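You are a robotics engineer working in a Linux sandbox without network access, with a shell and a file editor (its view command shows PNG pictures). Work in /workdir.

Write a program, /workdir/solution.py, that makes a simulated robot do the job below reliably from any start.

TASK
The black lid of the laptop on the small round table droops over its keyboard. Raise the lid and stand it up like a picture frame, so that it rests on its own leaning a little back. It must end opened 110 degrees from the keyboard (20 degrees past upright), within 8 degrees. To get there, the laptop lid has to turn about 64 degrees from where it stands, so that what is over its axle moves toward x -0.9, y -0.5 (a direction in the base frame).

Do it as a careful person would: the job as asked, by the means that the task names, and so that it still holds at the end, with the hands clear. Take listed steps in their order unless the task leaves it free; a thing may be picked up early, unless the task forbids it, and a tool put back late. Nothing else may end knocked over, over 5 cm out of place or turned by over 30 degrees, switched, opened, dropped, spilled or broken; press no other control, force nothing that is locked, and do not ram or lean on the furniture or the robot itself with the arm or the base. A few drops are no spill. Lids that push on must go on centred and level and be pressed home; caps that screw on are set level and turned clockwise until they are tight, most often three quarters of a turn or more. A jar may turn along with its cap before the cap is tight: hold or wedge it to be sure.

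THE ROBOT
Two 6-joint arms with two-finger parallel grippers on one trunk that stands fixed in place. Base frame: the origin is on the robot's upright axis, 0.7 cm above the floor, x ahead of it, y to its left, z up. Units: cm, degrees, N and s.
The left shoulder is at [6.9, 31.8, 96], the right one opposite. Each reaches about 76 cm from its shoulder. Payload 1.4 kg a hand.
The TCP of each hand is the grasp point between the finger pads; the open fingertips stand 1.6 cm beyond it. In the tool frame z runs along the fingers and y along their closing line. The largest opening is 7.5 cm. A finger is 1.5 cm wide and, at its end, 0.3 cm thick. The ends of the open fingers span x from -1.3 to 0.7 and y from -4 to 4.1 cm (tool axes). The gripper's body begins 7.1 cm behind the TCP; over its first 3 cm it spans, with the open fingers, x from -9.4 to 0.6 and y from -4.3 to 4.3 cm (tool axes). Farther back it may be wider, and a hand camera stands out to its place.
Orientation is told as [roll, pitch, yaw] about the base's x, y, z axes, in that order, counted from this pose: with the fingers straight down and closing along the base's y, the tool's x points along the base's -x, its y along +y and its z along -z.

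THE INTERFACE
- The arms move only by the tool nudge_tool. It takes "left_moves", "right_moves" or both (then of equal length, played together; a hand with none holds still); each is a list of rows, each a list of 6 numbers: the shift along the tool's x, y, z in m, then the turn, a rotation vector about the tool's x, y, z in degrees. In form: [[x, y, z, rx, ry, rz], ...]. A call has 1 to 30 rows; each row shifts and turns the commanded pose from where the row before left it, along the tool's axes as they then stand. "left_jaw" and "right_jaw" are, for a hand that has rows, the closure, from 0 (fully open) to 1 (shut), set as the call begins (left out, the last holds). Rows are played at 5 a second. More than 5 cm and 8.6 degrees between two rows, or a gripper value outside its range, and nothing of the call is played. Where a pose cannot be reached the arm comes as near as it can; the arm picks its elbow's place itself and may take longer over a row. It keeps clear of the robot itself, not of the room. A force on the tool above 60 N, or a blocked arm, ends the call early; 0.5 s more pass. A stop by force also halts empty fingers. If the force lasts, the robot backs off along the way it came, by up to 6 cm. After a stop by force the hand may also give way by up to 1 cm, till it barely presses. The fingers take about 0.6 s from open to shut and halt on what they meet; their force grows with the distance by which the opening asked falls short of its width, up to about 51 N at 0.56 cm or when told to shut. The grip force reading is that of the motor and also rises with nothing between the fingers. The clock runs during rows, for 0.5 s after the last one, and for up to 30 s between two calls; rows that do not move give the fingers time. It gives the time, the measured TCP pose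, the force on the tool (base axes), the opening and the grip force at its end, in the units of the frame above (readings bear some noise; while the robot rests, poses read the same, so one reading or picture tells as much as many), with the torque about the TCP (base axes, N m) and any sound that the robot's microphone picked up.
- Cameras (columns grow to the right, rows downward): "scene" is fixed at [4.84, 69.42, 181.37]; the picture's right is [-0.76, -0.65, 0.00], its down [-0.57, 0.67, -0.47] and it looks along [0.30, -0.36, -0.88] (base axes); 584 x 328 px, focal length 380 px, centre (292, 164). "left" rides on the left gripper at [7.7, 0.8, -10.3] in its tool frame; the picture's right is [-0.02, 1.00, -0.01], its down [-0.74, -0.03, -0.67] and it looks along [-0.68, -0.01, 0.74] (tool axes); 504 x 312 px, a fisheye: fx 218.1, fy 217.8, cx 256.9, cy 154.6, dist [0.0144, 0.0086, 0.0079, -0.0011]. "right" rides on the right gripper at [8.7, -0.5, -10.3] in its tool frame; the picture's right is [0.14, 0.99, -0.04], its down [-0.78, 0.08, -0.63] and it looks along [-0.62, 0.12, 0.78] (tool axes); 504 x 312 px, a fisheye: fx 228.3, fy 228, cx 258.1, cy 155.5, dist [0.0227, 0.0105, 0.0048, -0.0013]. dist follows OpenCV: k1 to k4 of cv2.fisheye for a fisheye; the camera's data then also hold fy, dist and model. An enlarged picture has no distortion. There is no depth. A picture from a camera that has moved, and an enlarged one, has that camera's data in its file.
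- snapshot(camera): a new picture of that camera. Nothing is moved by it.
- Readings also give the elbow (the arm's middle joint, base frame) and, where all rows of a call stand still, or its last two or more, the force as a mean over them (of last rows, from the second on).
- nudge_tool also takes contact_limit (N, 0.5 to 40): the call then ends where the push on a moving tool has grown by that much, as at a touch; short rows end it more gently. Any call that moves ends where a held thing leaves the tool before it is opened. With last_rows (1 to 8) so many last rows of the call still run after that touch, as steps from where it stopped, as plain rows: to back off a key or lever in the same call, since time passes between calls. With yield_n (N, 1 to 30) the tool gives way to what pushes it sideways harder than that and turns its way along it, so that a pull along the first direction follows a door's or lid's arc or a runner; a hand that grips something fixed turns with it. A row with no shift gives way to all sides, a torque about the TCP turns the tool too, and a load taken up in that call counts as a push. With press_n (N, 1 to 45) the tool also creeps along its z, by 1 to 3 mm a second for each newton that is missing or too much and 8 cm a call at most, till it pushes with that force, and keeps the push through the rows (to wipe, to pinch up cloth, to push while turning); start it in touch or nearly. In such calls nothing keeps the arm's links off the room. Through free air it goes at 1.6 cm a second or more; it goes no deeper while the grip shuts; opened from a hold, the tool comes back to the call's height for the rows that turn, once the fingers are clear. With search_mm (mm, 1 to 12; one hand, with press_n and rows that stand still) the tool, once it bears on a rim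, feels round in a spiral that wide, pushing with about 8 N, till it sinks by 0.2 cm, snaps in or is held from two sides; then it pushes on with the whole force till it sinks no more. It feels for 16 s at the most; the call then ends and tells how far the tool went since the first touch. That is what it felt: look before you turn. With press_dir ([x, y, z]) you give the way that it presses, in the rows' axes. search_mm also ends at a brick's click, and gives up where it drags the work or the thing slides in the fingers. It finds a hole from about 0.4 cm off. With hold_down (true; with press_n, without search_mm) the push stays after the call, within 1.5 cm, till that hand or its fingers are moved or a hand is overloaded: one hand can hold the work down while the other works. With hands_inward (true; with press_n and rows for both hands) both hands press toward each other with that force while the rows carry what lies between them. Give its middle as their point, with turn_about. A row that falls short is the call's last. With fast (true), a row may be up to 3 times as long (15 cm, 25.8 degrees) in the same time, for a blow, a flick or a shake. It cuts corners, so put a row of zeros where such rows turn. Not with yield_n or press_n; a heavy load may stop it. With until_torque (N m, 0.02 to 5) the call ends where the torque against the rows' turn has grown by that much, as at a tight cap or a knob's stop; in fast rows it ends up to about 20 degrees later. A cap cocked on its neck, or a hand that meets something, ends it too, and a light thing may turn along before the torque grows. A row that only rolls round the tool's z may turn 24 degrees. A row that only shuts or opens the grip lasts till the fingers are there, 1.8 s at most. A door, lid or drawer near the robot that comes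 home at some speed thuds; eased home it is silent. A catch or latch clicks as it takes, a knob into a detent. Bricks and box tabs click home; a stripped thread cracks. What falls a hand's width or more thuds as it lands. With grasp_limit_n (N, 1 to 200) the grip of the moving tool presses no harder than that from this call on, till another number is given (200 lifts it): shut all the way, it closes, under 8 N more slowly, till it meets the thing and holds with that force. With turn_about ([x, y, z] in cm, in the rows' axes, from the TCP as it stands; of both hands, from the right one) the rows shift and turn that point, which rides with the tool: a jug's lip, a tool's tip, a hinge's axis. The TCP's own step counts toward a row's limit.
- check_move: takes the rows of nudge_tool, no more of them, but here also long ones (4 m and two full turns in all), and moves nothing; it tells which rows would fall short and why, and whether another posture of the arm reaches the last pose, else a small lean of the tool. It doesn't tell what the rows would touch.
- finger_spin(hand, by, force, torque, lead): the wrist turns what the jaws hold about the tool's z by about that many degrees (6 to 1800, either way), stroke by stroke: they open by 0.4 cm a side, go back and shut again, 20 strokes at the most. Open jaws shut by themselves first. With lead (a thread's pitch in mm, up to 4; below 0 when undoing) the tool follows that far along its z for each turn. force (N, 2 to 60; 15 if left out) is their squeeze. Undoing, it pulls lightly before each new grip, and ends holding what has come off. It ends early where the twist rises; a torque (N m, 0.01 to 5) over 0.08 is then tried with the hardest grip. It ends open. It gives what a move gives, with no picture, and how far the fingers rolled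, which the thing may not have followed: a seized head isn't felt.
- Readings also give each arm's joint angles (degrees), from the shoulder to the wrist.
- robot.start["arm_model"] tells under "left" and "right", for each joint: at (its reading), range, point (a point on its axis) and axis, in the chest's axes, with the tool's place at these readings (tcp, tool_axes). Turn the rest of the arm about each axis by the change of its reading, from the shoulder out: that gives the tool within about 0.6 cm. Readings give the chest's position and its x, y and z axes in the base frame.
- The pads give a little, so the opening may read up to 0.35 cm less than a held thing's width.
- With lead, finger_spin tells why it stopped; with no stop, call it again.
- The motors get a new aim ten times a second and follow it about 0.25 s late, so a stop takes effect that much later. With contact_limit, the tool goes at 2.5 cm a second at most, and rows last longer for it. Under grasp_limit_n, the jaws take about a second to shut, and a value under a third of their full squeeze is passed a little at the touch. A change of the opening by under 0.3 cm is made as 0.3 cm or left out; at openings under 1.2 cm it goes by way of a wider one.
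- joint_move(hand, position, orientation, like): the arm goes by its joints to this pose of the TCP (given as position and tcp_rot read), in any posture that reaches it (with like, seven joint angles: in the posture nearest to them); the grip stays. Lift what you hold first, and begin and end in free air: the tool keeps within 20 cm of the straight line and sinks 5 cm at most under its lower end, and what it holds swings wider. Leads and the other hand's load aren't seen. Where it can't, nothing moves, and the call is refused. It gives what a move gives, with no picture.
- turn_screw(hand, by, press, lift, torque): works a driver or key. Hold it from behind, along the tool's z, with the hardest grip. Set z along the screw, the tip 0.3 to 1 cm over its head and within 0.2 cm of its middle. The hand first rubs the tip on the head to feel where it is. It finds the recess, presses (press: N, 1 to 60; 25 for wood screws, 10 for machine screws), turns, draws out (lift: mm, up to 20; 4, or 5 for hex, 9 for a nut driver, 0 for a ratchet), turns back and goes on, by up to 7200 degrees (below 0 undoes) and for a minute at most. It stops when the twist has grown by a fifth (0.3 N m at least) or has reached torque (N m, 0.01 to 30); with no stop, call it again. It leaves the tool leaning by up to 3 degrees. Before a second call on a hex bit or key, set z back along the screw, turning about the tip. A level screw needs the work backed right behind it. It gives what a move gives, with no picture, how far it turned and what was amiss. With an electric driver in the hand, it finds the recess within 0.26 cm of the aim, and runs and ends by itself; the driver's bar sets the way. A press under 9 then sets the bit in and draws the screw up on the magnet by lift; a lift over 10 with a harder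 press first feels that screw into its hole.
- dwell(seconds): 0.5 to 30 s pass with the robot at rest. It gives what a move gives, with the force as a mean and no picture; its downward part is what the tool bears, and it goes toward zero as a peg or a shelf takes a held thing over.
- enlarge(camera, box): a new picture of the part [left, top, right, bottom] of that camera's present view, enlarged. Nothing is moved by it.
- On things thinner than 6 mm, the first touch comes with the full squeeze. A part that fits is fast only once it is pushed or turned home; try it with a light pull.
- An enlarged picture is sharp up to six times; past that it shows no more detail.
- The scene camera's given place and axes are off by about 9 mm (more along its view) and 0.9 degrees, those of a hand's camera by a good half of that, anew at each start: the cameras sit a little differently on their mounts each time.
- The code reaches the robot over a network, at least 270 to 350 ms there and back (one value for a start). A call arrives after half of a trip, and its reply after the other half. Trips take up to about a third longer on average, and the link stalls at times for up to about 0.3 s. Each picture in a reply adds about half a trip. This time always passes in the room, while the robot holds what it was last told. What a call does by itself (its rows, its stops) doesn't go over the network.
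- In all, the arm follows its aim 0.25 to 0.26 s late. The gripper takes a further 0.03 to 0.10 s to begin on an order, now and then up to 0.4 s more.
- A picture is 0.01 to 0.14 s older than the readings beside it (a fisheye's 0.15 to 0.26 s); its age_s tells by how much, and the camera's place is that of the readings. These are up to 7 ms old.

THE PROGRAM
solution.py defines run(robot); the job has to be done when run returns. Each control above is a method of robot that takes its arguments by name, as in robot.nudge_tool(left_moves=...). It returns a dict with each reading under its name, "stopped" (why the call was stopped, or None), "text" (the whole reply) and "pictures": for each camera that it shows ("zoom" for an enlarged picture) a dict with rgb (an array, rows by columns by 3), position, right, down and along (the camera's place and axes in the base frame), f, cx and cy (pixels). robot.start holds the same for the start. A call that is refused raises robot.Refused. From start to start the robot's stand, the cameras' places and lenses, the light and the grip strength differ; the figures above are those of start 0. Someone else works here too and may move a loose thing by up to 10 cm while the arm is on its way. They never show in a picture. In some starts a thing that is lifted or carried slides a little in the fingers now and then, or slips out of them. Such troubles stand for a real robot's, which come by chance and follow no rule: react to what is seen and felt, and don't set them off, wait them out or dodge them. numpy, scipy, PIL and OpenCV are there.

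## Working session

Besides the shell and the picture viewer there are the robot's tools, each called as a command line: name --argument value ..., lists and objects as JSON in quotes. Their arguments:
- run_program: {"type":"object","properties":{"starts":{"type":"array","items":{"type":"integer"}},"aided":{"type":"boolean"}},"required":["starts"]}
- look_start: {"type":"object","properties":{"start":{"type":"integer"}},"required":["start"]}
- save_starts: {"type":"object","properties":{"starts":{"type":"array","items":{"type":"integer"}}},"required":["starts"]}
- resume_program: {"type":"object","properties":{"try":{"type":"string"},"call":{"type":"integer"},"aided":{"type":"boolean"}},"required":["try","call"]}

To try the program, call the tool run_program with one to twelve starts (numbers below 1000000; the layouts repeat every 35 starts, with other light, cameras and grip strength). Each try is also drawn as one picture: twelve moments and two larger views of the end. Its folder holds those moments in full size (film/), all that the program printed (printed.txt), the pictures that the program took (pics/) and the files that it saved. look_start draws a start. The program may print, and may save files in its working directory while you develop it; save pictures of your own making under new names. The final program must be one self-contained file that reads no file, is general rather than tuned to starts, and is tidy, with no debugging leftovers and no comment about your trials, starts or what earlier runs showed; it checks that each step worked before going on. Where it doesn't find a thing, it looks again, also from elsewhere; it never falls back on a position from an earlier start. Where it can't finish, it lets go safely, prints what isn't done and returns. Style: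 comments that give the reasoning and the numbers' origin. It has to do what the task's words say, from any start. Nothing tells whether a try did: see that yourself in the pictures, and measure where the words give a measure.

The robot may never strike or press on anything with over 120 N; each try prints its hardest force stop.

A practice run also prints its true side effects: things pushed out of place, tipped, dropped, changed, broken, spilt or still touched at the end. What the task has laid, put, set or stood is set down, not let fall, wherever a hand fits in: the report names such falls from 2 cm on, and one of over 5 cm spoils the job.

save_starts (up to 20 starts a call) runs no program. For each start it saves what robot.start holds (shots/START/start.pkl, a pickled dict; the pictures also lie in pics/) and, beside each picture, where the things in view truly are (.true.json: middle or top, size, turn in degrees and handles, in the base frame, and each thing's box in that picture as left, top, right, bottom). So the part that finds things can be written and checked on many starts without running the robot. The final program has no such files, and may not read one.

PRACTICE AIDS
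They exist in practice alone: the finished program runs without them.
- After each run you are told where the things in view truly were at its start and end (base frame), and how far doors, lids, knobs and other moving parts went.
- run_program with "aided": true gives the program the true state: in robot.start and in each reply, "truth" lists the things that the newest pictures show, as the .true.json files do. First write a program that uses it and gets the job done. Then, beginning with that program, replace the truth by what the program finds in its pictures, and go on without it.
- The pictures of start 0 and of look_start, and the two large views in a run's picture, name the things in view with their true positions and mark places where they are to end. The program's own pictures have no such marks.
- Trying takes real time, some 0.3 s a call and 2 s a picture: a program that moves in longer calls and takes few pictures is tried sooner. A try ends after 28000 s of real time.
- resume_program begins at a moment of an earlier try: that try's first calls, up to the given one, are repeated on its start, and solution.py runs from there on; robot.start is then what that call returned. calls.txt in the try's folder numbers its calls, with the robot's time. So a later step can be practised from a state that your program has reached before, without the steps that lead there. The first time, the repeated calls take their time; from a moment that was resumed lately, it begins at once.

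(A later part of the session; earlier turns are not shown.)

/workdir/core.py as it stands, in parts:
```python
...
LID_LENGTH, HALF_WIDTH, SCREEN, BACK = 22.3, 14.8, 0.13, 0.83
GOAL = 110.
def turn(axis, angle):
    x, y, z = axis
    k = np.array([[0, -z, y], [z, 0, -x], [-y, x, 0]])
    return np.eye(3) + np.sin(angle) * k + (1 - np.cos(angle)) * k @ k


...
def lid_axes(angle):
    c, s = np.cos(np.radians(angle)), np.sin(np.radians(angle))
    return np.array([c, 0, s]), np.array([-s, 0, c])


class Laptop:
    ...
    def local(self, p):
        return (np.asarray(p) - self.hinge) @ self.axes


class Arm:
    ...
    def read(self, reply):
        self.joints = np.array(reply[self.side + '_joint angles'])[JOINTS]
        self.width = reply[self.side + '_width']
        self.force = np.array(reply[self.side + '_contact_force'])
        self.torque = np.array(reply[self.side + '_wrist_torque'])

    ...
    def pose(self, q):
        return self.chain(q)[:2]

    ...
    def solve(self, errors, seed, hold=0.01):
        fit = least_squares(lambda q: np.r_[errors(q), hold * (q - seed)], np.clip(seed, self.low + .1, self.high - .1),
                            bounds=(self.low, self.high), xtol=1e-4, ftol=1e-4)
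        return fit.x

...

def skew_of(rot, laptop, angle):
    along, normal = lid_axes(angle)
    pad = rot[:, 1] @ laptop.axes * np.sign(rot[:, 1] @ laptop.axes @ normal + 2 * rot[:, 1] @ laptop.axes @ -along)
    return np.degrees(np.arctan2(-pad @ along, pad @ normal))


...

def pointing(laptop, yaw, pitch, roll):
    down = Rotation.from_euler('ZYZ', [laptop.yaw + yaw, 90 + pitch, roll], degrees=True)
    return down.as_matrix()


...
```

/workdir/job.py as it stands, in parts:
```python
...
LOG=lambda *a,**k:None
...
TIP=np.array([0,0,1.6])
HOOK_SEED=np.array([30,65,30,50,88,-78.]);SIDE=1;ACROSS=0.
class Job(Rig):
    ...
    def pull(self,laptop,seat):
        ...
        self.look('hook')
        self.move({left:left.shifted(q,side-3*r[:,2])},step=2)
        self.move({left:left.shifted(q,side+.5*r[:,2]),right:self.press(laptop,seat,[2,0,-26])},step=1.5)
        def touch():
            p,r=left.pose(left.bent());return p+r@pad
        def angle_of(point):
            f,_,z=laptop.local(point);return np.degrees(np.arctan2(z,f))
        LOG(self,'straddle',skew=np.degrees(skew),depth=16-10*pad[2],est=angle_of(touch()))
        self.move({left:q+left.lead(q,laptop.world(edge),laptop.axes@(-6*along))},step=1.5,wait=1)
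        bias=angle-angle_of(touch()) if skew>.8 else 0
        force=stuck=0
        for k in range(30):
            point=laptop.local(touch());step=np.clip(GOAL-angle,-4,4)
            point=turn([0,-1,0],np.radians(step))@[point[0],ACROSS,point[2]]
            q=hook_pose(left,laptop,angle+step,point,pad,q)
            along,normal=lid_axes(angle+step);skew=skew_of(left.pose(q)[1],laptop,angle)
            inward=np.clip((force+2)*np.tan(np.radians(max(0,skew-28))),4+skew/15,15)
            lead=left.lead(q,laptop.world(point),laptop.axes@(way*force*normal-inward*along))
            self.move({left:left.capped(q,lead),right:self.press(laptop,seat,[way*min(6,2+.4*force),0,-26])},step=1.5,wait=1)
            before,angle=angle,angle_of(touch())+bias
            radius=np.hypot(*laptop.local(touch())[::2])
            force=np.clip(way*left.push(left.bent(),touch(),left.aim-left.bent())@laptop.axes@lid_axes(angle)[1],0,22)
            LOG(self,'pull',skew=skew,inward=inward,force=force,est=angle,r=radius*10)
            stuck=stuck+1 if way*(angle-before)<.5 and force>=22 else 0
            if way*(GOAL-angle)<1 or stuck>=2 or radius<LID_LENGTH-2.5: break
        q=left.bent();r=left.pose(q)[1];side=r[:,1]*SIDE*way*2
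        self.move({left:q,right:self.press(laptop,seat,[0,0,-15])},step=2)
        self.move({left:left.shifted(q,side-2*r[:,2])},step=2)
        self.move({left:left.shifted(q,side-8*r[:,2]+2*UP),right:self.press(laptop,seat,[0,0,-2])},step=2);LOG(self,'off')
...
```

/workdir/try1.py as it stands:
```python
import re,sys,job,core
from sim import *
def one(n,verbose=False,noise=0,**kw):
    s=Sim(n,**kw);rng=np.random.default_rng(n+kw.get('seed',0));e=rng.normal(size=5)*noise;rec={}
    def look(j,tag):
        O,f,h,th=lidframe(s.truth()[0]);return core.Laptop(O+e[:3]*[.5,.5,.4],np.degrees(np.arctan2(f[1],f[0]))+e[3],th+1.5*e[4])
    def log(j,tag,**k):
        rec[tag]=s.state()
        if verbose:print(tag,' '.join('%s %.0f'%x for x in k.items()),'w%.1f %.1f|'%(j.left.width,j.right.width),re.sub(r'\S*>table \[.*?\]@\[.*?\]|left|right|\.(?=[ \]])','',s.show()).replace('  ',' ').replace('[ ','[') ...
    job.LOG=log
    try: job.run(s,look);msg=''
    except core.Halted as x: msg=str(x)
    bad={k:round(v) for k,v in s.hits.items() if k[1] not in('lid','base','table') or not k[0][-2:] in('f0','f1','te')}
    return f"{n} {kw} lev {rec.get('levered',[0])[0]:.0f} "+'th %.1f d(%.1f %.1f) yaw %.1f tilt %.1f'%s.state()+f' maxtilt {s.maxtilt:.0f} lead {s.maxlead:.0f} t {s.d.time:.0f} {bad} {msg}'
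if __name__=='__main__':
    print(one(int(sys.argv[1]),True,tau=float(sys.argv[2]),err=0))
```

View /workdir/runs/021_start3/film.png

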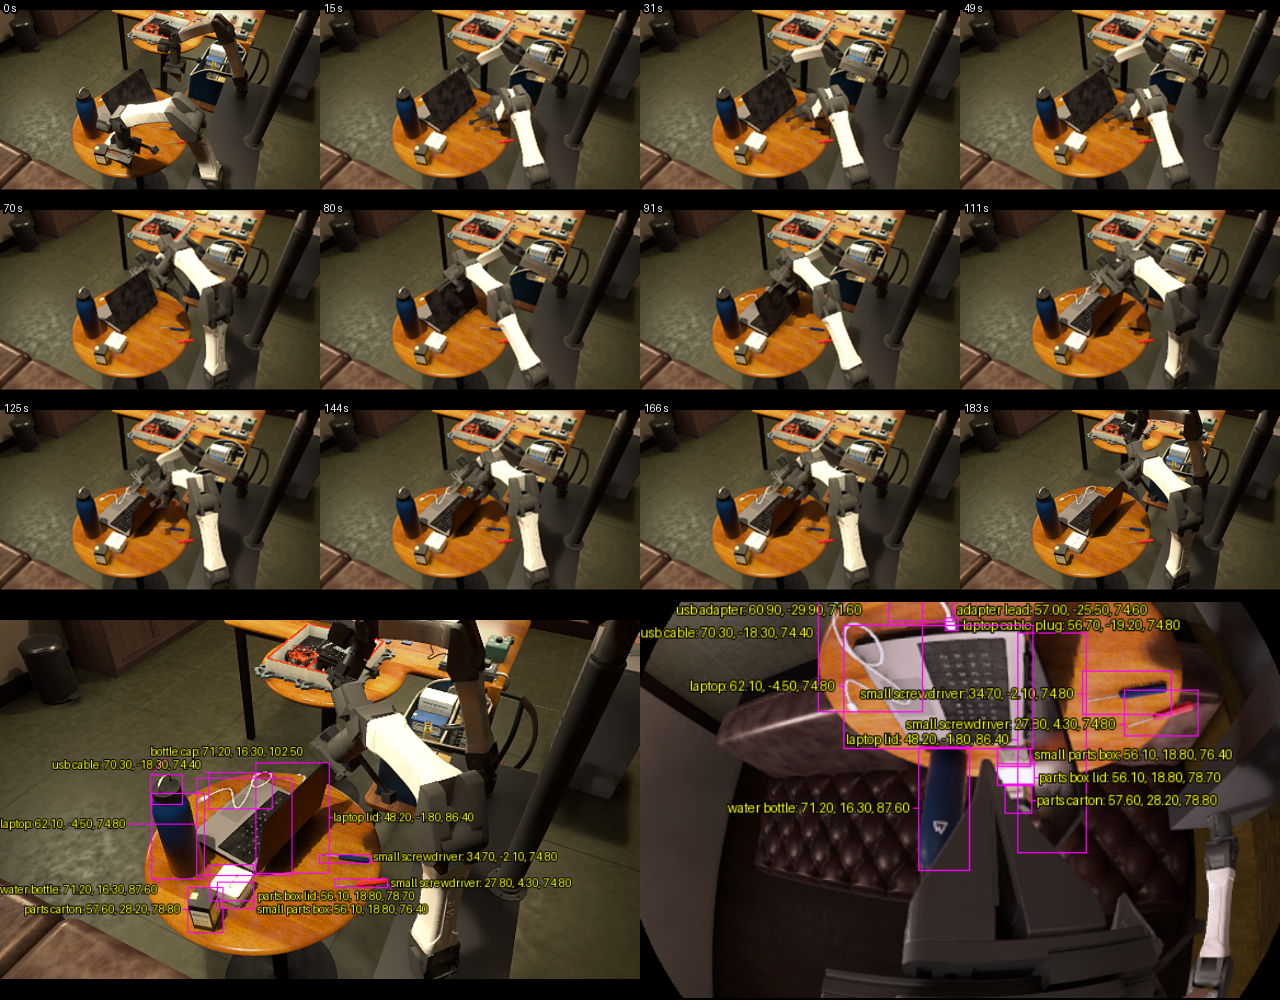

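```bash
cd /workdir && grep -n "^pull" runs/021_start3/log.txt | cut -c1-130 | head -16; grep -n nudge runs/021_start3/calls.txt | sed -n 38,62p | tr '\n' ';'
```

```text
35:pull skew 56 inward 8 force 7 est 66 r 223 w7.5 0.0 F [3. 2. 1.] [-4.  0. 27.]
36:pull skew 56 inward 8 force 11 est 69 r 219 w7.5 0.0 F [ 9. -2.  4.] [-4.  3. 26.]
37:pull skew 51 inward 7 force 15 est 70 r 220 w7.5 0.0 F [13. -4.  1.] [-3.  2. 24.]
38:pull skew 50 inward 7 force 15 est 74 r 223 w7.5 0.0 F [14. -4.  2.] [-3.  3. 24.]
39:pull skew 43 inward 7 force 17 est 77 r 225 w7.5 0.0 F [10.  1.  1.] [-3.  2. 24.]
40:pull skew 39 inward 7 force 17 est 82 r 227 w7.5 0.0 F [5. 3. 1.] [-2.  1. 23.]
41:pull skew 31 inward 6 force 22 est 82 r 228 w7.5 0.0 F [18. -7.  5.] [-3.  2. 24.]
42:pull skew 31 inward 6 force 22 est 84 r 228 w7.5 0.0 F [14. -3.  4.] [-2.  2. 24.]
43:pull skew 29 inward 6 force 22 est 87 r 230 w7.5 0.0 F [14. -4.  6.] [-2.  2. 24.]
44:pull skew 25 inward 6 force 22 est 89 r 230 w7.5 0.0 F [11. -2.  7.] [-3.  1. 23.]
45:pull skew 22 inward 5 force 22 est 91 r 231 w7.5 0.0 F [14. -5.  9.] [-3.  2. 22.]
46:pull skew 19 inward 5 force 22 est 93 r 231 w7.5 0.0 F [14. -5.  9.] [-4.  2. 23.]
47:pull skew 18 inward 5 force 22 est 95 r 233 w7.5 0.0 F [14. -6. 10.] [-4.  2. 24.]
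48:pull skew 18 inward 5 force 22 est 97 r 227 w7.5 0.0 F [13. -4.  9.] [-3.  1. 25.]
49:pull skew 17 inward 5 force 21 est 107 r 192 w7.5 0.0 F [14. -4.  8.] [-2.  1. 23.]
52:pulled  w7.5 0.0 F [ 5. -6.  4.] [2. 0. 0.]
43:43 69.6 s nudge_tool;47:47 74.6 s nudge_tool;49:49 76.7 s nudge_tool;50:50 80.3 s nudge_tool;51:51 82.5 s nudge_tool;52:52 83.9 s nudge_tool;53:53 85.4 s nudge_tool;54:54 86.8 s nudge_tool;55:55 88.2 s nudge_tool;56:56 89.6 s nudge_tool;57:57 91.0 s nudge_tool;58:58 92.1 s nudge_tool;59:59 93.3 s nudge_tool;60:60 94.5 s nudge_tool;61:61 95.7 s nudge_tool;62:62 96.9 s nudge_tool;63:63 98.2 s nudge_tool;64:64 99.4 s nudge_tool;65:65 100.6 s nudge_tool;66:66 102.0 s nudge_tool;67:67 104.2 s nudge_tool;68:68 105.5 s nudge_tool;69:69 107.5 s nudge_tool;70:70 110.9 s nudge_tool;74:74 115.6 s nudge_tool;
```

```bash
cd /workdir && sed -i "s/LOG(self,'pull',skew=skew,/LOG(self,'pull',j4=left.aim[3],skew=skew,/" job.py && python try1.py 3 3.4 2>&1 | cut -c1-220 | grep -v "^lever s [234]" | head -34
```

```text
seated z -0 f 143 w-0.0 -0.0| th 60.4 d(-0.0 0.0) yaw 0.0 tilt 0.0 f1>base [1  3 -11]@[14 -12 -0]
lever s 500 heave 5 lag 14 f 19 h -9 z -0 tf 0 th 1 H 67 w-0.0 7.5| th 60.4 d(-0.1 -0.0) yaw -0.2 tilt 0.0 f0>base [6 -0 -0]@[-0 -8 -1] f0>lid [-8 -0 2]@[8 -9 14] f1>base [-0 -0 -12]@[16 -12 -0]
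lever s 500 heave 8 lag 14 f 18 h -9 z -0 tf 0 th 1 H 67 w-0.0 7.4| th 60.4 d(-0.1 -0.0) yaw -0.2 tilt 0.0 f0>base [7 -0 -0]@[-0 -8 -1] f0>lid [-10  1  3]@[8 -9 14] f1>base [-0 -0 -14]@[16 -12 -0]
lever s 500 heave 11 lag 13 f 18 h -9 z -0 tf 0 th 2 H 67 w-0.0 7.4| th 60.4 d(-0.1 -0.0) yaw -0.2 tilt 0.0 f0>base [9 -0 -0]@[-0 -8 -1] f0>lid [-13  1  3]@[8 -9 14] f1>base [-0  0 -14]@[16 -12 -0]
lever s 500 heave 14 lag 13 f 18 h -9 z -0 tf 0 th 2 H 67 w-0.0 7.4| th 60.4 d(-0.1 -0.0) yaw -0.2 tilt 0.0 f0>base [10 -0 -0]@[-0 -8 -1] f0>lid [-15  1  4]@[8 -9 14] f1>base [-0  0 -16]@[16 -12 -0]
lever s 500 heave 17 lag 13 f 18 h -9 z -0 tf 0 th 2 H 67 w-0.0 7.4| th 60.4 d(-0.1 -0.0) yaw -0.2 tilt 0.0 f0>base [12 -0 -0]@[-0 -8 -1] f0>lid [-18  2  6]@[8 -9 14] f1>base [-0  0 -17]@[16 -12 -0]
lever s 500 heave 20 lag 13 f 17 h -8 z -0 tf 0 th 3 H 67 w-0.0 7.4| th 60.4 d(-0.1 -0.0) yaw -0.3 tilt 0.0 f0>base [18 -0 -0]@[-0 -8 -1] f0>lid [-22  2  6]@[8 -9 14] f1>base [-0  0 -17]@[16 -12 -0]
lever s 500 heave 23 lag 6 f 8 h -2 z -0 tf 0 th 3 H 67 w-0.0 7.4| th 62.9 d(-0.1 -0.0) yaw -0.3 tilt 0.0 f0>base [19 -0 -0]@[-0 -8 -1] f0>lid [-22  3  7]@[7 -9 14] f1>base [-0  0 -19]@[15 -11 -0]
lever s 520 heave 24 lag -10 f -21 h 12 z 1 tf 0 th 3 H 68 w-0.0 7.3| th 69.6 d(-0.1 -0.0) yaw -0.3 tilt 0.5 f0>base [22 -0 -0]@[-0 -8 -1] f0>lid [-21  3  7]@[5 -9 15] f1>base [-0  0 -21]@[12 -10  0]
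lever s 540 heave 22 lag -9 f -22 h 13 z 2 tf 1 th 3 H 69 w-0.0 7.3| th 69.7 d(-0.1 -0.0) yaw -0.3 tilt 1.2 f0>base [20 -0 1]@[-0 -8 -1] f0>lid [-21  1  5]@[5 -9 15] f1>base [1  0 -20]@[12 -10  0]
lever s 560 heave 19 lag -7 f -22 h 12 z 4 tf 1 th 2 H 71 w-0.0 7.4| th 69.7 d(-0.1 -0.0) yaw -0.3 tilt 1.8 f0>base [21 -0 0]@[-0 -8 -1] f0>lid [-19  0  0]@[5 -9 15] f1>base [1 -0 -16]@[12 -10  0]
lever s 580 heave 17 lag 0 f -7 h 2 z -0 tf 2 th 2 H 72 w-0.0 7.4| th 69.7 d(-0.1 -0.0) yaw -0.3 tilt 0.0 f0>base [14 -0 0]@[-0 -8 -1] f0>lid [-17 -0  1]@[5 -9 14] f1>base [0  0 -15]@[14 -11 -0]
lever s 600 heave 17 lag 3 f -2 h -0 z -0 tf 2 th 1 H 73 w-0.0 7.4| th 69.7 d(-0.1 -0.0) yaw -0.3 tilt 0.0 f0>base [14 -0 -0]@[-0 -8 -1] f0>lid [-17 -1  1]@[5 -10 13] f1>base [0  0 -14]@[14 -11 -0]
levered  w0.0 0.0| th 69.7 d(-0.1 -0.0) yaw -0.3 tilt 0.0 
straddle skew 52 depth 30 est 68 w7.5 -0.0| th 69.7 d(-0.1 -0.0) yaw -0.2 tilt 0.0 f1>lid [0 -0 -0]@[5 0 15] f1>base [2  0 -24]@[14 -11 -0]
pull j4 68 skew 50 inward 7 force 6 est 70 r 218 w7.5 -0.0| th 69.7 d(-0.1 -0.0) yaw -0.2 tilt 0.0 f0>lid [-8 1 -5]@[7 -0 21] f1>base [2 -1 -25]@[14 -11 -0]
pull j4 73 skew 50 inward 7 force 13 est 70 r 218 w7.5 -0.1| th 69.8 d(-0.1 0.0) yaw -0.1 tilt 0.0 f0>lid [-13  1 -4]@[7 -0 21] f1>base [4 -1 -25]@[14 -11 -0]
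pull j4 78 skew 50 inward 7 force 16 est 72 r 215 w7.5 -0.1| th 70.2 d(-0.9 0.2) yaw 2.0 tilt 0.0 f0>lid [-15  2 -4]@[7 -2 21] f1>base [5 -2 -25]@[14 -10 -0]
pull j4 83 skew 46 inward 7 force 17 est 76 r 216 w7.5 -0.1| th 70.7 d(-1.6 0.4) yaw 3.7 tilt 0.0 f0>lid [-16  1 -4]@[6 -3 21] f1>base [6 -1 -29]@[14 -10 -0]
pull j4 88 skew 41 inward 7 force 18 est 79 r 218 w7.5 -0.1| th 71.3 d(-2.5 0.6) yaw 5.6 tilt 0.0 f0>lid [-16  1 -5]@[5 -2 21] f1>base [7 -1 -28]@[13 -10 -0]
pull j4 92 skew 36 inward 6 force 22 est 80 r 218 w7.5 -0.1| th 71.8 d(-2.7 0.6) yaw 6.1 tilt 0.0 f0>lid [-17  0 -4]@[4 -2 21] f1>base [7 -2 -27]@[13 -10 -0]
pull j4 97 skew 35 inward 6 force 22 est 81 r 227 w7.5 -0.1| th 72.0 d(-2.8 0.6) yaw 6.3 tilt 0.0 f0>lid [-15 -2 -3]@[4 -2 21] f1>base [6 -2 -26]@[13 -10 -0]
pull j4 97 skew 34 inward 6 force 22 est 82 r 228 w7.5 -0.1| th 72.2 d(-2.9 0.6) yaw 6.5 tilt 0.0 f0>lid [-15 -2 -2]@[4 -2 21] f1>base [7 -1 -27]@[13 -10 -0]
pull j4 97 skew 33 inward 6 force 22 est 83 r 228 w7.5 -0.1| th 72.5 d(-3.0 0.6) yaw 6.9 tilt 0.0 f0>lid [-15 -2 -3]@[4 -2 21] f1>base [7 -1 -27]@[13 -10 -0]
pull j4 97 skew 32 inward 6 force 22 est 83 r 228 w7.5 -0.1| th 72.8 d(-3.2 0.6) yaw 7.3 tilt 0.0 f0>lid [-15 -2 -3]@[4 -2 21] f1>base [7 -2 -26]@[13 -10 -0]
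pull j4 97 skew 31 inward 6 force 22 est 84 r 228 w7.5 -0.1| th 73.1 d(-3.3 0.6) yaw 7.5 tilt 0.0 f0>lid [-16 -2 -3]@[3 -2 21] f1>base [7 -1 -27]@[13 -10 -0]
pull j4 97 skew 30 inward 6 force 22 est 84 r 228 w7.5 -0.1| th 73.3 d(-3.4 0.6) yaw 7.8 tilt 0.0 f0>lid [-15 -2 -3]@[3 -2 21] f1>base [6 -2 -26]@[13 -10 -0]
pull j4 97 skew 30 inward 6 force 22 est 84 r 228 w7.5 -0.1| th 73.6 d(-3.4 0.7) yaw 8.0 tilt 0.0 f0>lid [-15 -2 -3]@[3 -2 21] f1>base [7 -2 -26]@[13 -10 -0]
off  w7.5 -0.0| th 73.9 d(-3.5 0.7) yaw 8.1 tilt 0.0 f1>base [1 -0 -3]@[13 -10 -0]
pulled  w7.5 -0.0| th 73.9 d(-3.5 0.7) yaw 8.1 tilt 0.0 f1>base [1 -0 -2]@[13 -10 -0]
straddle skew 39 depth 30 est 72 w7.5 -0.1| th 73.9 d(-3.5 0.7) yaw 8.2 tilt 0.0 f1>base [2 -1 -25]@[13 -10 -0]
pull j4 75 skew 38 inward 7 force 4 est 73 r 216 w7.5 -0.1| th 73.9 d(-3.5 0.7) yaw 8.2 tilt 0.0 f0>lid [-5 0 -5]@[3 -0 21] f1>base [2 -1 -25]@[13 -10 -0]
pull j4 79 skew 39 inward 7 force 8 est 73 r 216 w7.5 -0.1| th 73.9 d(-3.5 0.7) yaw 8.2 tilt 0.0 f0>lid [-8 -0 -4]@[3 -0 21] f1>base [3 -1 -25]@[13 -10 -0]
pull j4 82 skew 39 inward 7 force 12 est 73 r 216 w7.5 -0.1| th 74.1 d(-3.5 0.7) yaw 8.2 tilt 0.0 f0>lid [-12 -1 -3]@[3 -0 21] f1>base [5 -1 -25]@[13 -10 -0]
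```

```bash
cd /workdir && python - <<'E'
s=open('core.py').read()
i=s.index('def skew_of');j=s.index('def pointing')
s=s[:i]+'''SIDE = -1


def skew_of(rot, laptop, angle):
    along, normal = lid_axes(angle)
    pad = -SIDE * rot[:, 1] @ laptop.axes
    return np.degrees(np.arctan2(-pad @ along, pad @ normal))


def hook_pose(arm, laptop, angle, point, on_tool, seed):
    def errors(q):
        p, r = arm.pose(q)
        off = laptop.local(p + r @ on_tool) - point
        return np.r_[[10, 2, 10] * off, 30 * r[:, 1] @ laptop.axes[:, 1],
                     .05 * (skew_of(r, laptop, angle) - 20), 3 * r[:, 2] @ laptop.axes[:, 1], .5 * max(0, q[3] - 56)]
    return arm.solve(errors, seed)


'''+s[j:]
open('core.py','w').write(s)
s=open('job.py').read()
s=s.replace("HOOK_SEED=np.array([30,65,30,50,88,-78.]);SIDE=1;ACROSS=0.","HOOK_SEED=np.array([30,65,30,50,88,100.]);ACROSS=-6.")
s=s.replace("laptop.axes@(-6*along))},step=1.5,wait=1)","-4*SIDE*way*r[:,1])},step=1.5,wait=1)")
s=s.replace("""            point=laptop.local(touch());step=np.clip(GOAL-angle,-4,4)
            point=turn([0,-1,0],np.radians(step))@[point[0],ACROSS,point[2]]
""","""            step=np.clip(GOAL-angle,-4,4)
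            point=LID_LENGTH*lid_axes(angle-bias+step)[0]+[0,ACROSS,0]
""")
s=s.replace("inward=np.clip((force+2)*np.tan(np.radians(max(0,skew-28))),4+skew/15,15)","inward=np.clip((force+4)*np.tan(np.radians(max(skew-30,min(skew,.8*(angle-70))))),0,14)")
s=s.replace("[way*min(6,2+.4*force),0,-26]","[way*min(7,2+.45*force),0,-28]")
open('job.py','w').write(s)
E
python try1.py 3 3.4 2>&1 | cut -c1-220 | grep -v "^lever s" | head -34;python try1.py 8 3.4 2>&1 | cut -c1-220 | grep -v "^lever s" | head -34
```

```text
seated z -0 f 143 w-0.0 -0.0| th 60.4 d(-0.0 0.0) yaw 0.0 tilt 0.0 f1>base [1  3 -11]@[14 -12 -0]
levered  w0.0 0.0| th 69.7 d(-0.1 -0.0) yaw -0.3 tilt 0.0 
straddle skew 53 depth 30 est 68 w7.5 -0.0| th 69.7 d(-0.1 -0.0) yaw -0.2 tilt 0.0 f1>base [2  0 -24]@[14 -11 -0]
pull j4 58 skew 51 inward 2 force 4 est 71 r 226 w7.5 -0.1| th 69.7 d(-0.1 -0.0) yaw -0.2 tilt 0.0 f1>lid [-4 1 -0]@[7 -4 21] f1>base [2 -1 -27]@[14 -11 -0]
pull j4 62 skew 49 inward 3 force 9 est 72 r 227 w7.5 -0.1| th 69.8 d(-0.1 -0.0) yaw -0.2 tilt 0.0 f1>lid [-9 1 -0]@[7 -4 21] f1>base [4 -0 -28]@[14 -11 -0]
pull j4 68 skew 48 inward 4 force 15 est 72 r 227 w7.5 -0.1| th 70.1 d(-0.1 0.0) yaw -0.1 tilt 0.0 f1>lid [-15  1 -0]@[7 -5 21] f1>base [6 -0 -28]@[14 -11 -0]
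pull j4 74 skew 48 inward 6 force 17 est 74 r 228 w7.5 -0.1| th 72.4 d(-0.2 0.0) yaw -0.1 tilt 0.0 f1>lid [-16  1 -2]@[6 -6 21] f1>base [7  1 -29]@[14 -11 -0]
pull j4 75 skew 44 inward 5 force 17 est 78 r 228 w7.5 -0.1| th 75.7 d(-0.2 0.0) yaw -0.1 tilt 0.0 f1>lid [-16 -0 -3]@[5 -6 22] f1>base [7  0 -29]@[14 -11 -0]
pull j4 75 skew 40 inward 4 force 16 est 81 r 229 w7.5 -0.1| th 78.9 d(-0.2 0.0) yaw -0.0 tilt 0.0 f1>lid [-16 -0 -2]@[4 -6 22] f1>base [7 -0 -29]@[14 -11 -0]
pull j4 75 skew 36 inward 3 force 16 est 84 r 229 w7.5 -0.1| th 81.9 d(-0.2 0.0) yaw -0.0 tilt 0.0 f1>lid [-15 -0 -3]@[3 -6 22] f1>base [7  1 -29]@[14 -11 -0]
pull j4 76 skew 32 inward 4 force 16 est 87 r 230 w7.5 -0.1| th 84.8 d(-0.2 0.0) yaw -0.0 tilt 0.0 f1>lid [-15  0 -4]@[2 -6 22] f1>base [7 -0 -28]@[14 -11 -0]
pull j4 78 skew 27 inward 5 force 17 est 89 r 230 w7.5 -0.1| th 87.6 d(-0.2 0.0) yaw -0.0 tilt 0.0 f1>lid [-15 -0 -6]@[1 -6 22] f1>base [7 -1 -28]@[14 -11 -0]
pull j4 75 skew 25 inward 6 force 16 est 92 r 230 w7.5 -0.1| th 90.5 d(-0.2 0.0) yaw -0.0 tilt 0.0 f1>lid [-15 -0 -8]@[-1 -6 22] f1>base [6 -1 -28]@[14 -11 -0]
pull j4 66 skew 26 inward 6 force 16 est 94 r 230 w7.5 -0.1| th 92.9 d(-0.2 0.0) yaw -0.0 tilt 0.0 f1>lid [-14 -0 -9]@[-1 -6 22] f1>base [6 -1 -28]@[14 -11 -0]
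pull j4 59 skew 27 inward 7 force 16 est 97 r 229 w7.5 -0.1| th 95.0 d(-0.2 0.0) yaw -0.0 tilt 0.0 f1>lid [-14 -0 -10]@[-2 -6 22] f1>base [6 -1 -28]@[14 -11 -0]
pull j4 53 skew 27 inward 8 force 16 est 99 r 229 w7.5 -0.1| th 97.0 d(-0.2 0.0) yaw -0.0 tilt 0.0 f1>lid [-13 -0 -12]@[-3 -6 22] f1>base [6 -1 -28]@[14 -11 -0]
pull j4 48 skew 28 inward 8 force 16 est 101 r 229 w7.5 -0.1| th 98.9 d(-0.2 0.0) yaw -0.0 tilt 0.0 f1>lid [-13 -0 -13]@[-4 -6 22] f1>base [6 -1 -28]@[14 -11 -0]
pull j4 44 skew 28 inward 9 force 16 est 102 r 229 w7.5 -0.1| th 100.8 d(-0.2 0.0) yaw 0.0 tilt 0.0 f1>lid [-12 -1 -14]@[-4 -6 22] f1>base [6 -1 -28]@[14 -11 -0]
pull j4 40 skew 29 inward 10 force 16 est 104 r 229 w7.5 -0.1| th 102.6 d(-0.2 0.0) yaw 0.0 tilt 0.0 f1>lid [-11 -1 -15]@[-5 -6 22] f1>base [6 -1 -28]@[14 -11 -0]
pull j4 37 skew 29 inward 10 force 16 est 106 r 229 w7.5 -0.1| th 104.4 d(-0.2 0.0) yaw 0.0 tilt 0.0 f1>lid [-11 -1 -16]@[-6 -6 22] f1>base [6 -1 -28]@[14 -11 -0]
pull j4 32 skew 29 inward 11 force 16 est 107 r 229 w7.5 -0.1| th 105.8 d(-0.2 0.0) yaw 0.0 tilt 0.0 f1>lid [-10 -0 -16]@[-6 -5 21] f1>base [6 -1 -28]@[14 -11 -0]
pull j4 33 skew 28 inward 11 force 17 est 108 r 229 w7.5 -0.1| th 106.2 d(-0.2 0.0) yaw 0.0 tilt 0.0 f1>lid [-10 -1 -17]@[-7 -6 21] f1>base [6 -1 -27]@[14 -11 -0]
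pull j4 33 skew 27 inward 11 force 17 est 108 r 229 w7.5 -0.1| th 106.3 d(-0.2 0.0) yaw 0.0 tilt 0.0 f1>lid [-9 -1 -17]@[-7 -6 21] f1>base [6 -1 -27]@[14 -11 -0]
pull j4 33 skew 27 inward 11 force 16 est 108 r 229 w7.5 -0.1| th 106.4 d(-0.2 0.0) yaw 0.0 tilt 0.0 f1>lid [-9 -1 -17]@[-7 -6 21] f1>base [6 -1 -27]@[14 -11 -0]
pull j4 33 skew 27 inward 10 force 16 est 108 r 229 w7.5 -0.1| th 106.5 d(-0.2 0.0) yaw 0.1 tilt 0.0 f1>lid [-8 -1 -17]@[-7 -6 21] f1>base [6 -1 -27]@[14 -11 -0]
pull j4 33 skew 27 inward 10 force 16 est 108 r 229 w7.5 -0.1| th 106.6 d(-0.2 0.0) yaw 0.1 tilt 0.0 f1>lid [-8 -2 -17]@[-7 -6 21] f1>base [6 -1 -27]@[14 -11 -0]
pull j4 32 skew 27 inward 10 force 15 est 108 r 229 w7.5 -0.1| th 106.7 d(-0.2 0.0) yaw 0.1 tilt 0.0 f1>lid [-7 -2 -17]@[-7 -6 21] f1>base [6 -1 -27]@[14 -11 -0]
pull j4 31 skew 27 inward 10 force 14 est 108 r 229 w7.5 -0.1| th 106.7 d(-0.2 0.0) yaw 0.1 tilt 0.0 f1>lid [-7 -2 -16]@[-7 -6 21] f1>base [6 -1 -27]@[14 -11 -0]
pull j4 30 skew 27 inward 9 force 13 est 108 r 229 w7.5 -0.1| th 106.8 d(-0.1 0.0) yaw 0.1 tilt 0.0 f1>lid [-6 -2 -16]@[-7 -6 21] f1>base [6 -1 -27]@[14 -11 -0]
pull j4 28 skew 27 inward 9 force 13 est 108 r 229 w7.5 -0.1| th 106.9 d(-0.1 0.0) yaw 0.1 tilt 0.0 f1>lid [-5 -2 -15]@[-7 -6 21] f1>base [6 -1 -27]@[14 -11 -0]
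pull j4 27 skew 27 inward 8 force 12 est 108 r 229 w7.5 -0.1| th 106.9 d(-0.1 0.0) yaw 0.1 tilt 0.0 f1>lid [-4 -2 -14]@[-7 -6 21] f1>base [6 -1 -27]@[14 -11 -0]
pull j4 25 skew 27 inward 8 force 10 est 108 r 229 w7.5 -0.1| th 106.9 d(-0.1 0.0) yaw 0.1 tilt 0.0 f1>lid [-4 -2 -14]@[-7 -6 21] f1>base [6 -1 -27]@[14 -11 -0]
pull j4 24 skew 27 inward 7 force 9 est 108 r 229 w7.5 -0.1| th 107.0 d(-0.1 -0.0) yaw 0.1 tilt 0.0 f1>lid [-3 -2 -13]@[-7 -6 21] f1>base [6 -1 -27]@[14 -11 -0]
off  w7.5 -0.0| th 107.0 d(-0.1 -0.0) yaw 0.1 tilt 0.0 f1>base [0 -0 -2]@[14 -11 -0]
seated z -0 f 143 w-0.0 -0.0| th 50.5 d(-0.0 0.0) yaw 0.0 tilt 0.0 f1>base [1  2 -10]@[14 -12 -0]
levered  w0.0 0.0| th 73.5 d(-0.0 -0.2) yaw -1.0 tilt 0.0 
straddle skew 64 depth 29 est 74 w7.5 -0.0| th 73.5 d(-0.0 -0.2) yaw -1.0 tilt 0.0 f0>lid [4 -0 -1]@[3 -7 15] f1>base [2  0 -24]@[14 -11 -0]
pull j4 48 skew 60 inward 2 force 6 est 75 r 228 w7.5 -0.1| th 73.5 d(-0.0 -0.2) yaw -1.0 tilt 0.0 f1>lid [-5 2 -2]@[6 -5 21] f1>base [2 -1 -27]@[14 -11 -0]
pull j4 58 skew 56 inward 5 force 14 est 76 r 230 w7.5 -0.1| th 73.6 d(-0.0 -0.1) yaw -1.0 tilt 0.0 f1>lid [-13  3 -3]@[6 -5 21] f1>base [4 -1 -27]@[14 -11 -0]
pull j4 68 skew 54 inward 8 force 18 est 79 r 231 w7.5 -0.1| th 75.9 d(-0.0 -0.1) yaw -0.9 tilt 0.0 f1>lid [-15  1 -7]@[5 -6 22] f1>base [7  1 -30]@[14 -11 -0]
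pull j4 75 skew 50 inward 8 force 18 est 82 r 233 w7.5 -0.1| th 79.7 d(-0.0 -0.1) yaw -0.9 tilt 0.0 f1>lid [-17 -0 -7]@[4 -6 22] f1>base [7  0 -29]@[14 -11 -0]
pull j4 77 skew 43 inward 5 force 17 est 86 r 234 w7.5 -0.1| th 83.8 d(-0.0 -0.1) yaw -0.9 tilt 0.0 f1>lid [-15 -0 -6]@[2 -7 22] f1>base [7 -0 -28]@[14 -11 -0]
pull j4 77 skew 36 inward 5 force 17 est 89 r 235 w7.5 -0.1| th 87.2 d(-0.0 -0.1) yaw -0.9 tilt 0.0 f1>lid [-15 -1 -6]@[1 -7 22] f1>base [6 -1 -28]@[14 -11 -0]
pull j4 77 skew 31 inward 6 force 17 est 92 r 235 w7.5 -0.1| th 90.3 d(-0.0 -0.1) yaw -0.9 tilt 0.0 f1>lid [-14 -2 -8]@[-0 -7 22] f1>base [6 -1 -27]@[14 -11 -0]
pull j4 68 skew 30 inward 7 force 17 est 94 r 235 w7.5 -0.1| th 92.5 d(-0.0 -0.1) yaw -0.9 tilt 0.0 f1>lid [-14  0 -10]@[-1 -6 22] f1>base [6 -1 -28]@[14 -11 -0]
pull j4 60 skew 32 inward 7 force 17 est 96 r 235 w7.5 -0.1| th 94.5 d(-0.0 -0.1) yaw -0.8 tilt 0.0 f1>lid [-13 -0 -11]@[-2 -6 22] f1>base [6 -1 -28]@[14 -11 -0]
pull j4 54 skew 32 inward 8 force 17 est 98 r 235 w7.5 -0.1| th 96.2 d(-0.0 -0.1) yaw -0.8 tilt 0.0 f1>lid [-13 -0 -12]@[-3 -6 22] f1>base [6 -1 -28]@[14 -11 -0]
pull j4 50 skew 32 inward 8 force 17 est 99 r 235 w7.5 -0.1| th 97.8 d(-0.0 -0.1) yaw -0.8 tilt 0.0 f1>lid [-12 -0 -13]@[-3 -6 22] f1>base [6 -1 -27]@[14 -11 -0]
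pull j4 47 skew 32 inward 9 force 17 est 101 r 235 w7.5 -0.1| th 99.4 d(-0.0 -0.1) yaw -0.8 tilt 0.0 f1>lid [-12 -0 -14]@[-4 -6 22] f1>base [6 -1 -27]@[14 -11 -0]
pull j4 43 skew 32 inward 10 force 17 est 102 r 235 w7.5 -0.1| th 100.8 d(-0.0 -0.1) yaw -0.8 tilt 0.0 f1>lid [-12 -0 -15]@[-4 -6 22] f1>base [6 -1 -28]@[14 -11 -0]
pull j4 40 skew 32 inward 10 force 17 est 103 r 235 w7.5 -0.1| th 101.8 d(-0.0 -0.1) yaw -0.8 tilt 0.0 f1>lid [-11 -0 -15]@[-5 -6 22] f1>base [6 -1 -27]@[14 -11 -0]
pull j4 37 skew 32 inward 11 force 17 est 104 r 235 w7.5 -0.1| th 102.7 d(-0.0 -0.1) yaw -0.7 tilt 0.0 f1>lid [-11  0 -15]@[-5 -5 22] f1>base [6 -1 -27]@[14 -11 -0]
pull j4 35 skew 32 inward 11 force 17 est 105 r 234 w7.5 -0.1| th 103.4 d(-0.0 -0.1) yaw -0.7 tilt 0.0 f1>lid [-11  0 -15]@[-5 -5 22] f1>base [6 -1 -27]@[14 -11 -0]
pull j4 34 skew 32 inward 11 force 17 est 106 r 234 w7.5 -0.1| th 104.1 d(0.0 -0.1) yaw -0.7 tilt 0.0 f1>lid [-11  0 -15]@[-6 -5 22] f1>base [6 -1 -27]@[14 -11 -0]
pull j4 32 skew 32 inward 11 force 17 est 106 r 234 w7.5 -0.1| th 104.6 d(0.0 -0.1) yaw -0.7 tilt 0.0 f1>lid [-11  0 -15]@[-6 -5 22] f1>base [6 -1 -27]@[14 -11 -0]
pull j4 32 skew 32 inward 12 force 17 est 107 r 234 w7.5 -0.1| th 105.0 d(0.0 -0.1) yaw -0.7 tilt 0.0 f1>lid [-10  0 -15]@[-6 -5 21] f1>base [6 -1 -27]@[14 -11 -0]
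pull j4 32 skew 32 inward 12 force 17 est 107 r 234 w7.5 -0.1| th 105.1 d(0.0 -0.1) yaw -0.7 tilt 0.0 f1>lid [-10  0 -15]@[-6 -5 21] f1>base [6 -1 -27]@[14 -11 -0]
pull j4 32 skew 31 inward 12 force 17 est 107 r 234 w7.5 -0.1| th 105.2 d(0.0 -0.1) yaw -0.7 tilt 0.0 f1>lid [-9 -0 -16]@[-6 -5 21] f1>base [6 -1 -27]@[14 -11 -0]
pull j4 32 skew 31 inward 12 force 17 est 107 r 234 w7.5 -0.1| th 105.3 d(0.0 -0.1) yaw -0.6 tilt 0.0 f1>lid [-9 -0 -16]@[-6 -5 21] f1>base [6 -1 -27]@[14 -11 -0]
pull j4 32 skew 31 inward 12 force 16 est 107 r 234 w7.5 -0.1| th 105.4 d(0.0 -0.1) yaw -0.6 tilt 0.0 f1>lid [-8 -0 -16]@[-6 -5 21] f1>base [6 -1 -27]@[14 -11 -0]
pull j4 32 skew 31 inward 11 force 16 est 107 r 234 w7.5 -0.1| th 105.5 d(0.0 -0.1) yaw -0.6 tilt 0.0 f1>lid [-8 -0 -16]@[-6 -6 21] f1>base [6 -1 -27]@[14 -11 -0]
pull j4 32 skew 31 inward 11 force 16 est 107 r 234 w7.5 -0.1| th 105.6 d(0.0 -0.1) yaw -0.6 tilt 0.0 f1>lid [-8 -1 -16]@[-6 -6 21] f1>base [6 -1 -27]@[14 -11 -0]
pull j4 32 skew 31 inward 11 force 16 est 107 r 234 w7.5 -0.1| th 105.7 d(0.0 -0.1) yaw -0.6 tilt 0.0 f1>lid [-7 -1 -16]@[-6 -6 21] f1>base [6 -1 -27]@[14 -11 -0]
pull j4 32 skew 31 inward 11 force 15 est 107 r 234 w7.5 -0.1| th 105.8 d(0.0 -0.1) yaw -0.6 tilt 0.0 f1>lid [-7 -1 -16]@[-6 -6 21] f1>base [6 -1 -27]@[14 -11 -0]
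pull j4 32 skew 31 inward 11 force 15 est 107 r 234 w7.5 -0.1| th 105.9 d(0.1 -0.1) yaw -0.6 tilt 0.0 f1>lid [-7 -1 -16]@[-6 -6 21] f1>base [6 -1 -27]@[14 -11 -0]
pull j4 32 skew 31 inward 11 force 15 est 107 r 234 w7.5 -0.1| th 105.9 d(0.1 -0.1) yaw -0.5 tilt 0.0 f1>lid [-7 -1 -16]@[-6 -6 21] f1>base [6 -1 -27]@[14 -11 -0]
pull j4 32 skew 31 inward 11 force 15 est 107 r 234 w7.5 -0.1| th 106.0 d(0.1 -0.1) yaw -0.5 tilt 0.0 f1>lid [-6 -1 -16]@[-6 -6 21] f1>base [6 -1 -27]@[14 -11 -0]
off  w7.5 -0.0| th 106.1 d(0.1 -0.1) yaw -0.6 tilt 0.0 f1>base [-0 -0 -1]@[14 -11 -0]
```

```bash
cd /workdir && python - <<'E'
s=open('job.py').read()
s=s.replace("inward=np.clip((force+4)*np.tan(np.radians(max(skew-30,min(skew,.8*(angle-70))))),0,14)","inward=np.clip((force+5)*np.tan(np.radians(max(skew-30,0))),0,14)")
s=s.replace("LOG(self,'pull',j4=left.aim[3],","LOG(self,'pull',lead=np.linalg.norm(left.pose(left.aim)[0]-left.pose(left.joints)[0]),j4=left.aim[3],")
open('job.py','w').write(s)
E
python try1.py 3 3.6 2>&1 | cut -c1-220 | grep -v "^lever s" | head -24
```

```text
seated z -0 f 143 w-0.0 -0.0| th 60.4 d(-0.0 0.0) yaw 0.0 tilt 0.0 f1>base [1  3 -11]@[14 -12 -0]
levered  w0.0 0.0| th 67.8 d(-0.2 -0.0) yaw -0.6 tilt 0.0 
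straddle skew 56 depth 30 est 67 w7.5 -0.0| th 67.8 d(-0.2 0.0) yaw -0.6 tilt 0.0 f0>lid [1 0 -0]@[5 -6 15] f1>base [2  0 -24]@[14 -11 -0]
pull lead 3 j4 59 skew 54 inward 2 force 5 est 69 r 224 w7.5 -0.1| th 67.8 d(-0.2 0.0) yaw -0.6 tilt 0.0 f1>lid [-5 1 -1]@[8 -4 21] f1>base [2 -1 -27]@[14 -11 -0]
pull lead 6 j4 65 skew 52 inward 4 force 12 est 69 r 225 w7.5 -0.1| th 67.9 d(-0.2 0.0) yaw -0.6 tilt 0.0 f1>lid [-12  2 -0]@[8 -4 21] f1>base [4 -1 -27]@[14 -11 -0]
pull lead 10 j4 72 skew 51 inward 7 force 17 est 70 r 225 w7.5 -0.1| th 68.5 d(-0.3 0.1) yaw -0.3 tilt 0.0 f1>lid [-17  2 -1]@[8 -6 21] f1>base [7  0 -29]@[14 -11 -0]
pull lead 12 j4 78 skew 50 inward 8 force 18 est 74 r 225 w7.5 -0.1| th 71.7 d(-0.4 0.1) yaw -0.2 tilt 0.0 f1>lid [-18  1 -3]@[6 -6 21] f1>base [7  0 -29]@[14 -11 -0]
pull lead 12 j4 77 skew 45 inward 6 force 17 est 77 r 226 w7.5 -0.1| th 75.4 d(-0.4 0.1) yaw -0.2 tilt 0.0 f1>lid [-17  0 -3]@[5 -6 22] f1>base [7  0 -29]@[14 -11 -0]
pull lead 11 j4 76 skew 41 inward 4 force 17 est 81 r 226 w7.5 -0.1| th 79.0 d(-0.4 0.1) yaw -0.2 tilt 0.0 f1>lid [-17  0 -2]@[4 -6 22] f1>base [7  0 -29]@[14 -11 -0]
pull lead 10 j4 75 skew 36 inward 2 force 17 est 84 r 227 w7.5 -0.1| th 82.3 d(-0.4 0.1) yaw -0.2 tilt 0.0 f1>lid [-16  0 -1]@[2 -6 22] f1>base [7  0 -29]@[14 -11 -0]
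pull lead 10 j4 74 skew 32 inward 1 force 17 est 87 r 227 w7.5 -0.1| th 85.6 d(-0.4 0.1) yaw -0.2 tilt 0.0 f1>lid [-16  0 -1]@[1 -6 22] f1>base [7  0 -29]@[14 -11 -0]
pull lead 10 j4 74 skew 27 inward 0 force 17 est 90 r 227 w7.5 -0.1| th 88.8 d(-0.4 0.1) yaw -0.2 tilt 0.0 f1>lid [-16  1 -1]@[-0 -7 22] f1>base [7  0 -29]@[14 -11 -0]
pull lead 11 j4 69 skew 25 inward 0 force 17 est 94 r 227 w7.5 -0.1| th 92.2 d(-0.4 0.1) yaw -0.2 tilt 0.0 f1>lid [-15  1 -2]@[-1 -7 22] f1>base [7  1 -29]@[14 -11 -0]
pull lead 11 j4 58 skew 25 inward 0 force 16 est 97 r 227 w7.5 -0.1| th 95.2 d(-0.4 0.1) yaw -0.2 tilt 0.0 f1>lid [-15  0 -3]@[-3 -7 22] f1>base [7  0 -29]@[14 -11 -0]
pull lead 12 j4 49 skew 26 inward 0 force 16 est 100 r 227 w7.5 -0.1| th 98.0 d(-0.4 0.1) yaw -0.2 tilt 0.0 f1>lid [-15  0 -4]@[-4 -6 22] f1>base [7 -0 -29]@[14 -11 -0]
pull lead 12 j4 41 skew 27 inward 0 force 16 est 102 r 227 w7.5 -0.1| th 100.8 d(-0.4 0.1) yaw -0.2 tilt 0.0 f1>lid [-14  0 -5]@[-5 -6 22] f1>base [7  0 -29]@[14 -11 -0]
pull lead 13 j4 34 skew 28 inward 0 force 16 est 105 r 227 w7.5 -0.1| th 103.4 d(-0.4 0.1) yaw -0.2 tilt 0.0 f1>lid [-14 -0 -6]@[-6 -6 22] f1>base [7  0 -29]@[14 -11 -0]
pull lead 13 j4 28 skew 28 inward 0 force 17 est 108 r 227 w7.5 -0.1| th 106.0 d(-0.4 0.1) yaw -0.2 tilt 0.0 f1>lid [-14 -0 -7]@[-7 -6 21] f1>base [7 -0 -29]@[14 -11 -0]
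pull lead 13 j4 26 skew 27 inward 0 force 17 est 109 r 227 w7.5 -0.1| th 107.0 d(-0.4 0.1) yaw -0.2 tilt 0.0 f1>lid [-12 -1 -8]@[-7 -6 21] f1>base [7  1 -30]@[14 -11 -0]
pull lead 13 j4 26 skew 26 inward 0 force 16 est 109 r 227 w7.5 -0.1| th 107.2 d(-0.4 0.1) yaw -0.2 tilt 0.0 f1>lid [-12 -1 -8]@[-7 -6 21] f1>base [6 -1 -28]@[14 -11 -0]
pull lead 13 j4 25 skew 25 inward 0 force 15 est 109 r 228 w7.5 -0.1| th 107.4 d(-0.4 0.1) yaw -0.2 tilt 0.0 f1>lid [-11 -1 -7]@[-7 -6 21] f1>base [6 -1 -28]@[14 -11 -0]
pull lead 12 j4 24 skew 25 inward 0 force 15 est 109 r 228 w7.5 -0.1| th 107.5 d(-0.4 0.1) yaw -0.2 tilt 0.0 f1>lid [-10 -1 -7]@[-7 -6 21] f1>base [6 -1 -28]@[14 -11 -0]
off  w7.5 -0.0| th 107.5 d(-0.4 0.1) yaw -0.2 tilt 0.0 f1>base [0 -0 -2]@[14 -11 -0]
pulled  w7.5 -0.0| th 107.5 d(-0.4 0.1) yaw -0.2 tilt 0.0 f1>base [0 -0 -2]@[14 -11 -0]
```

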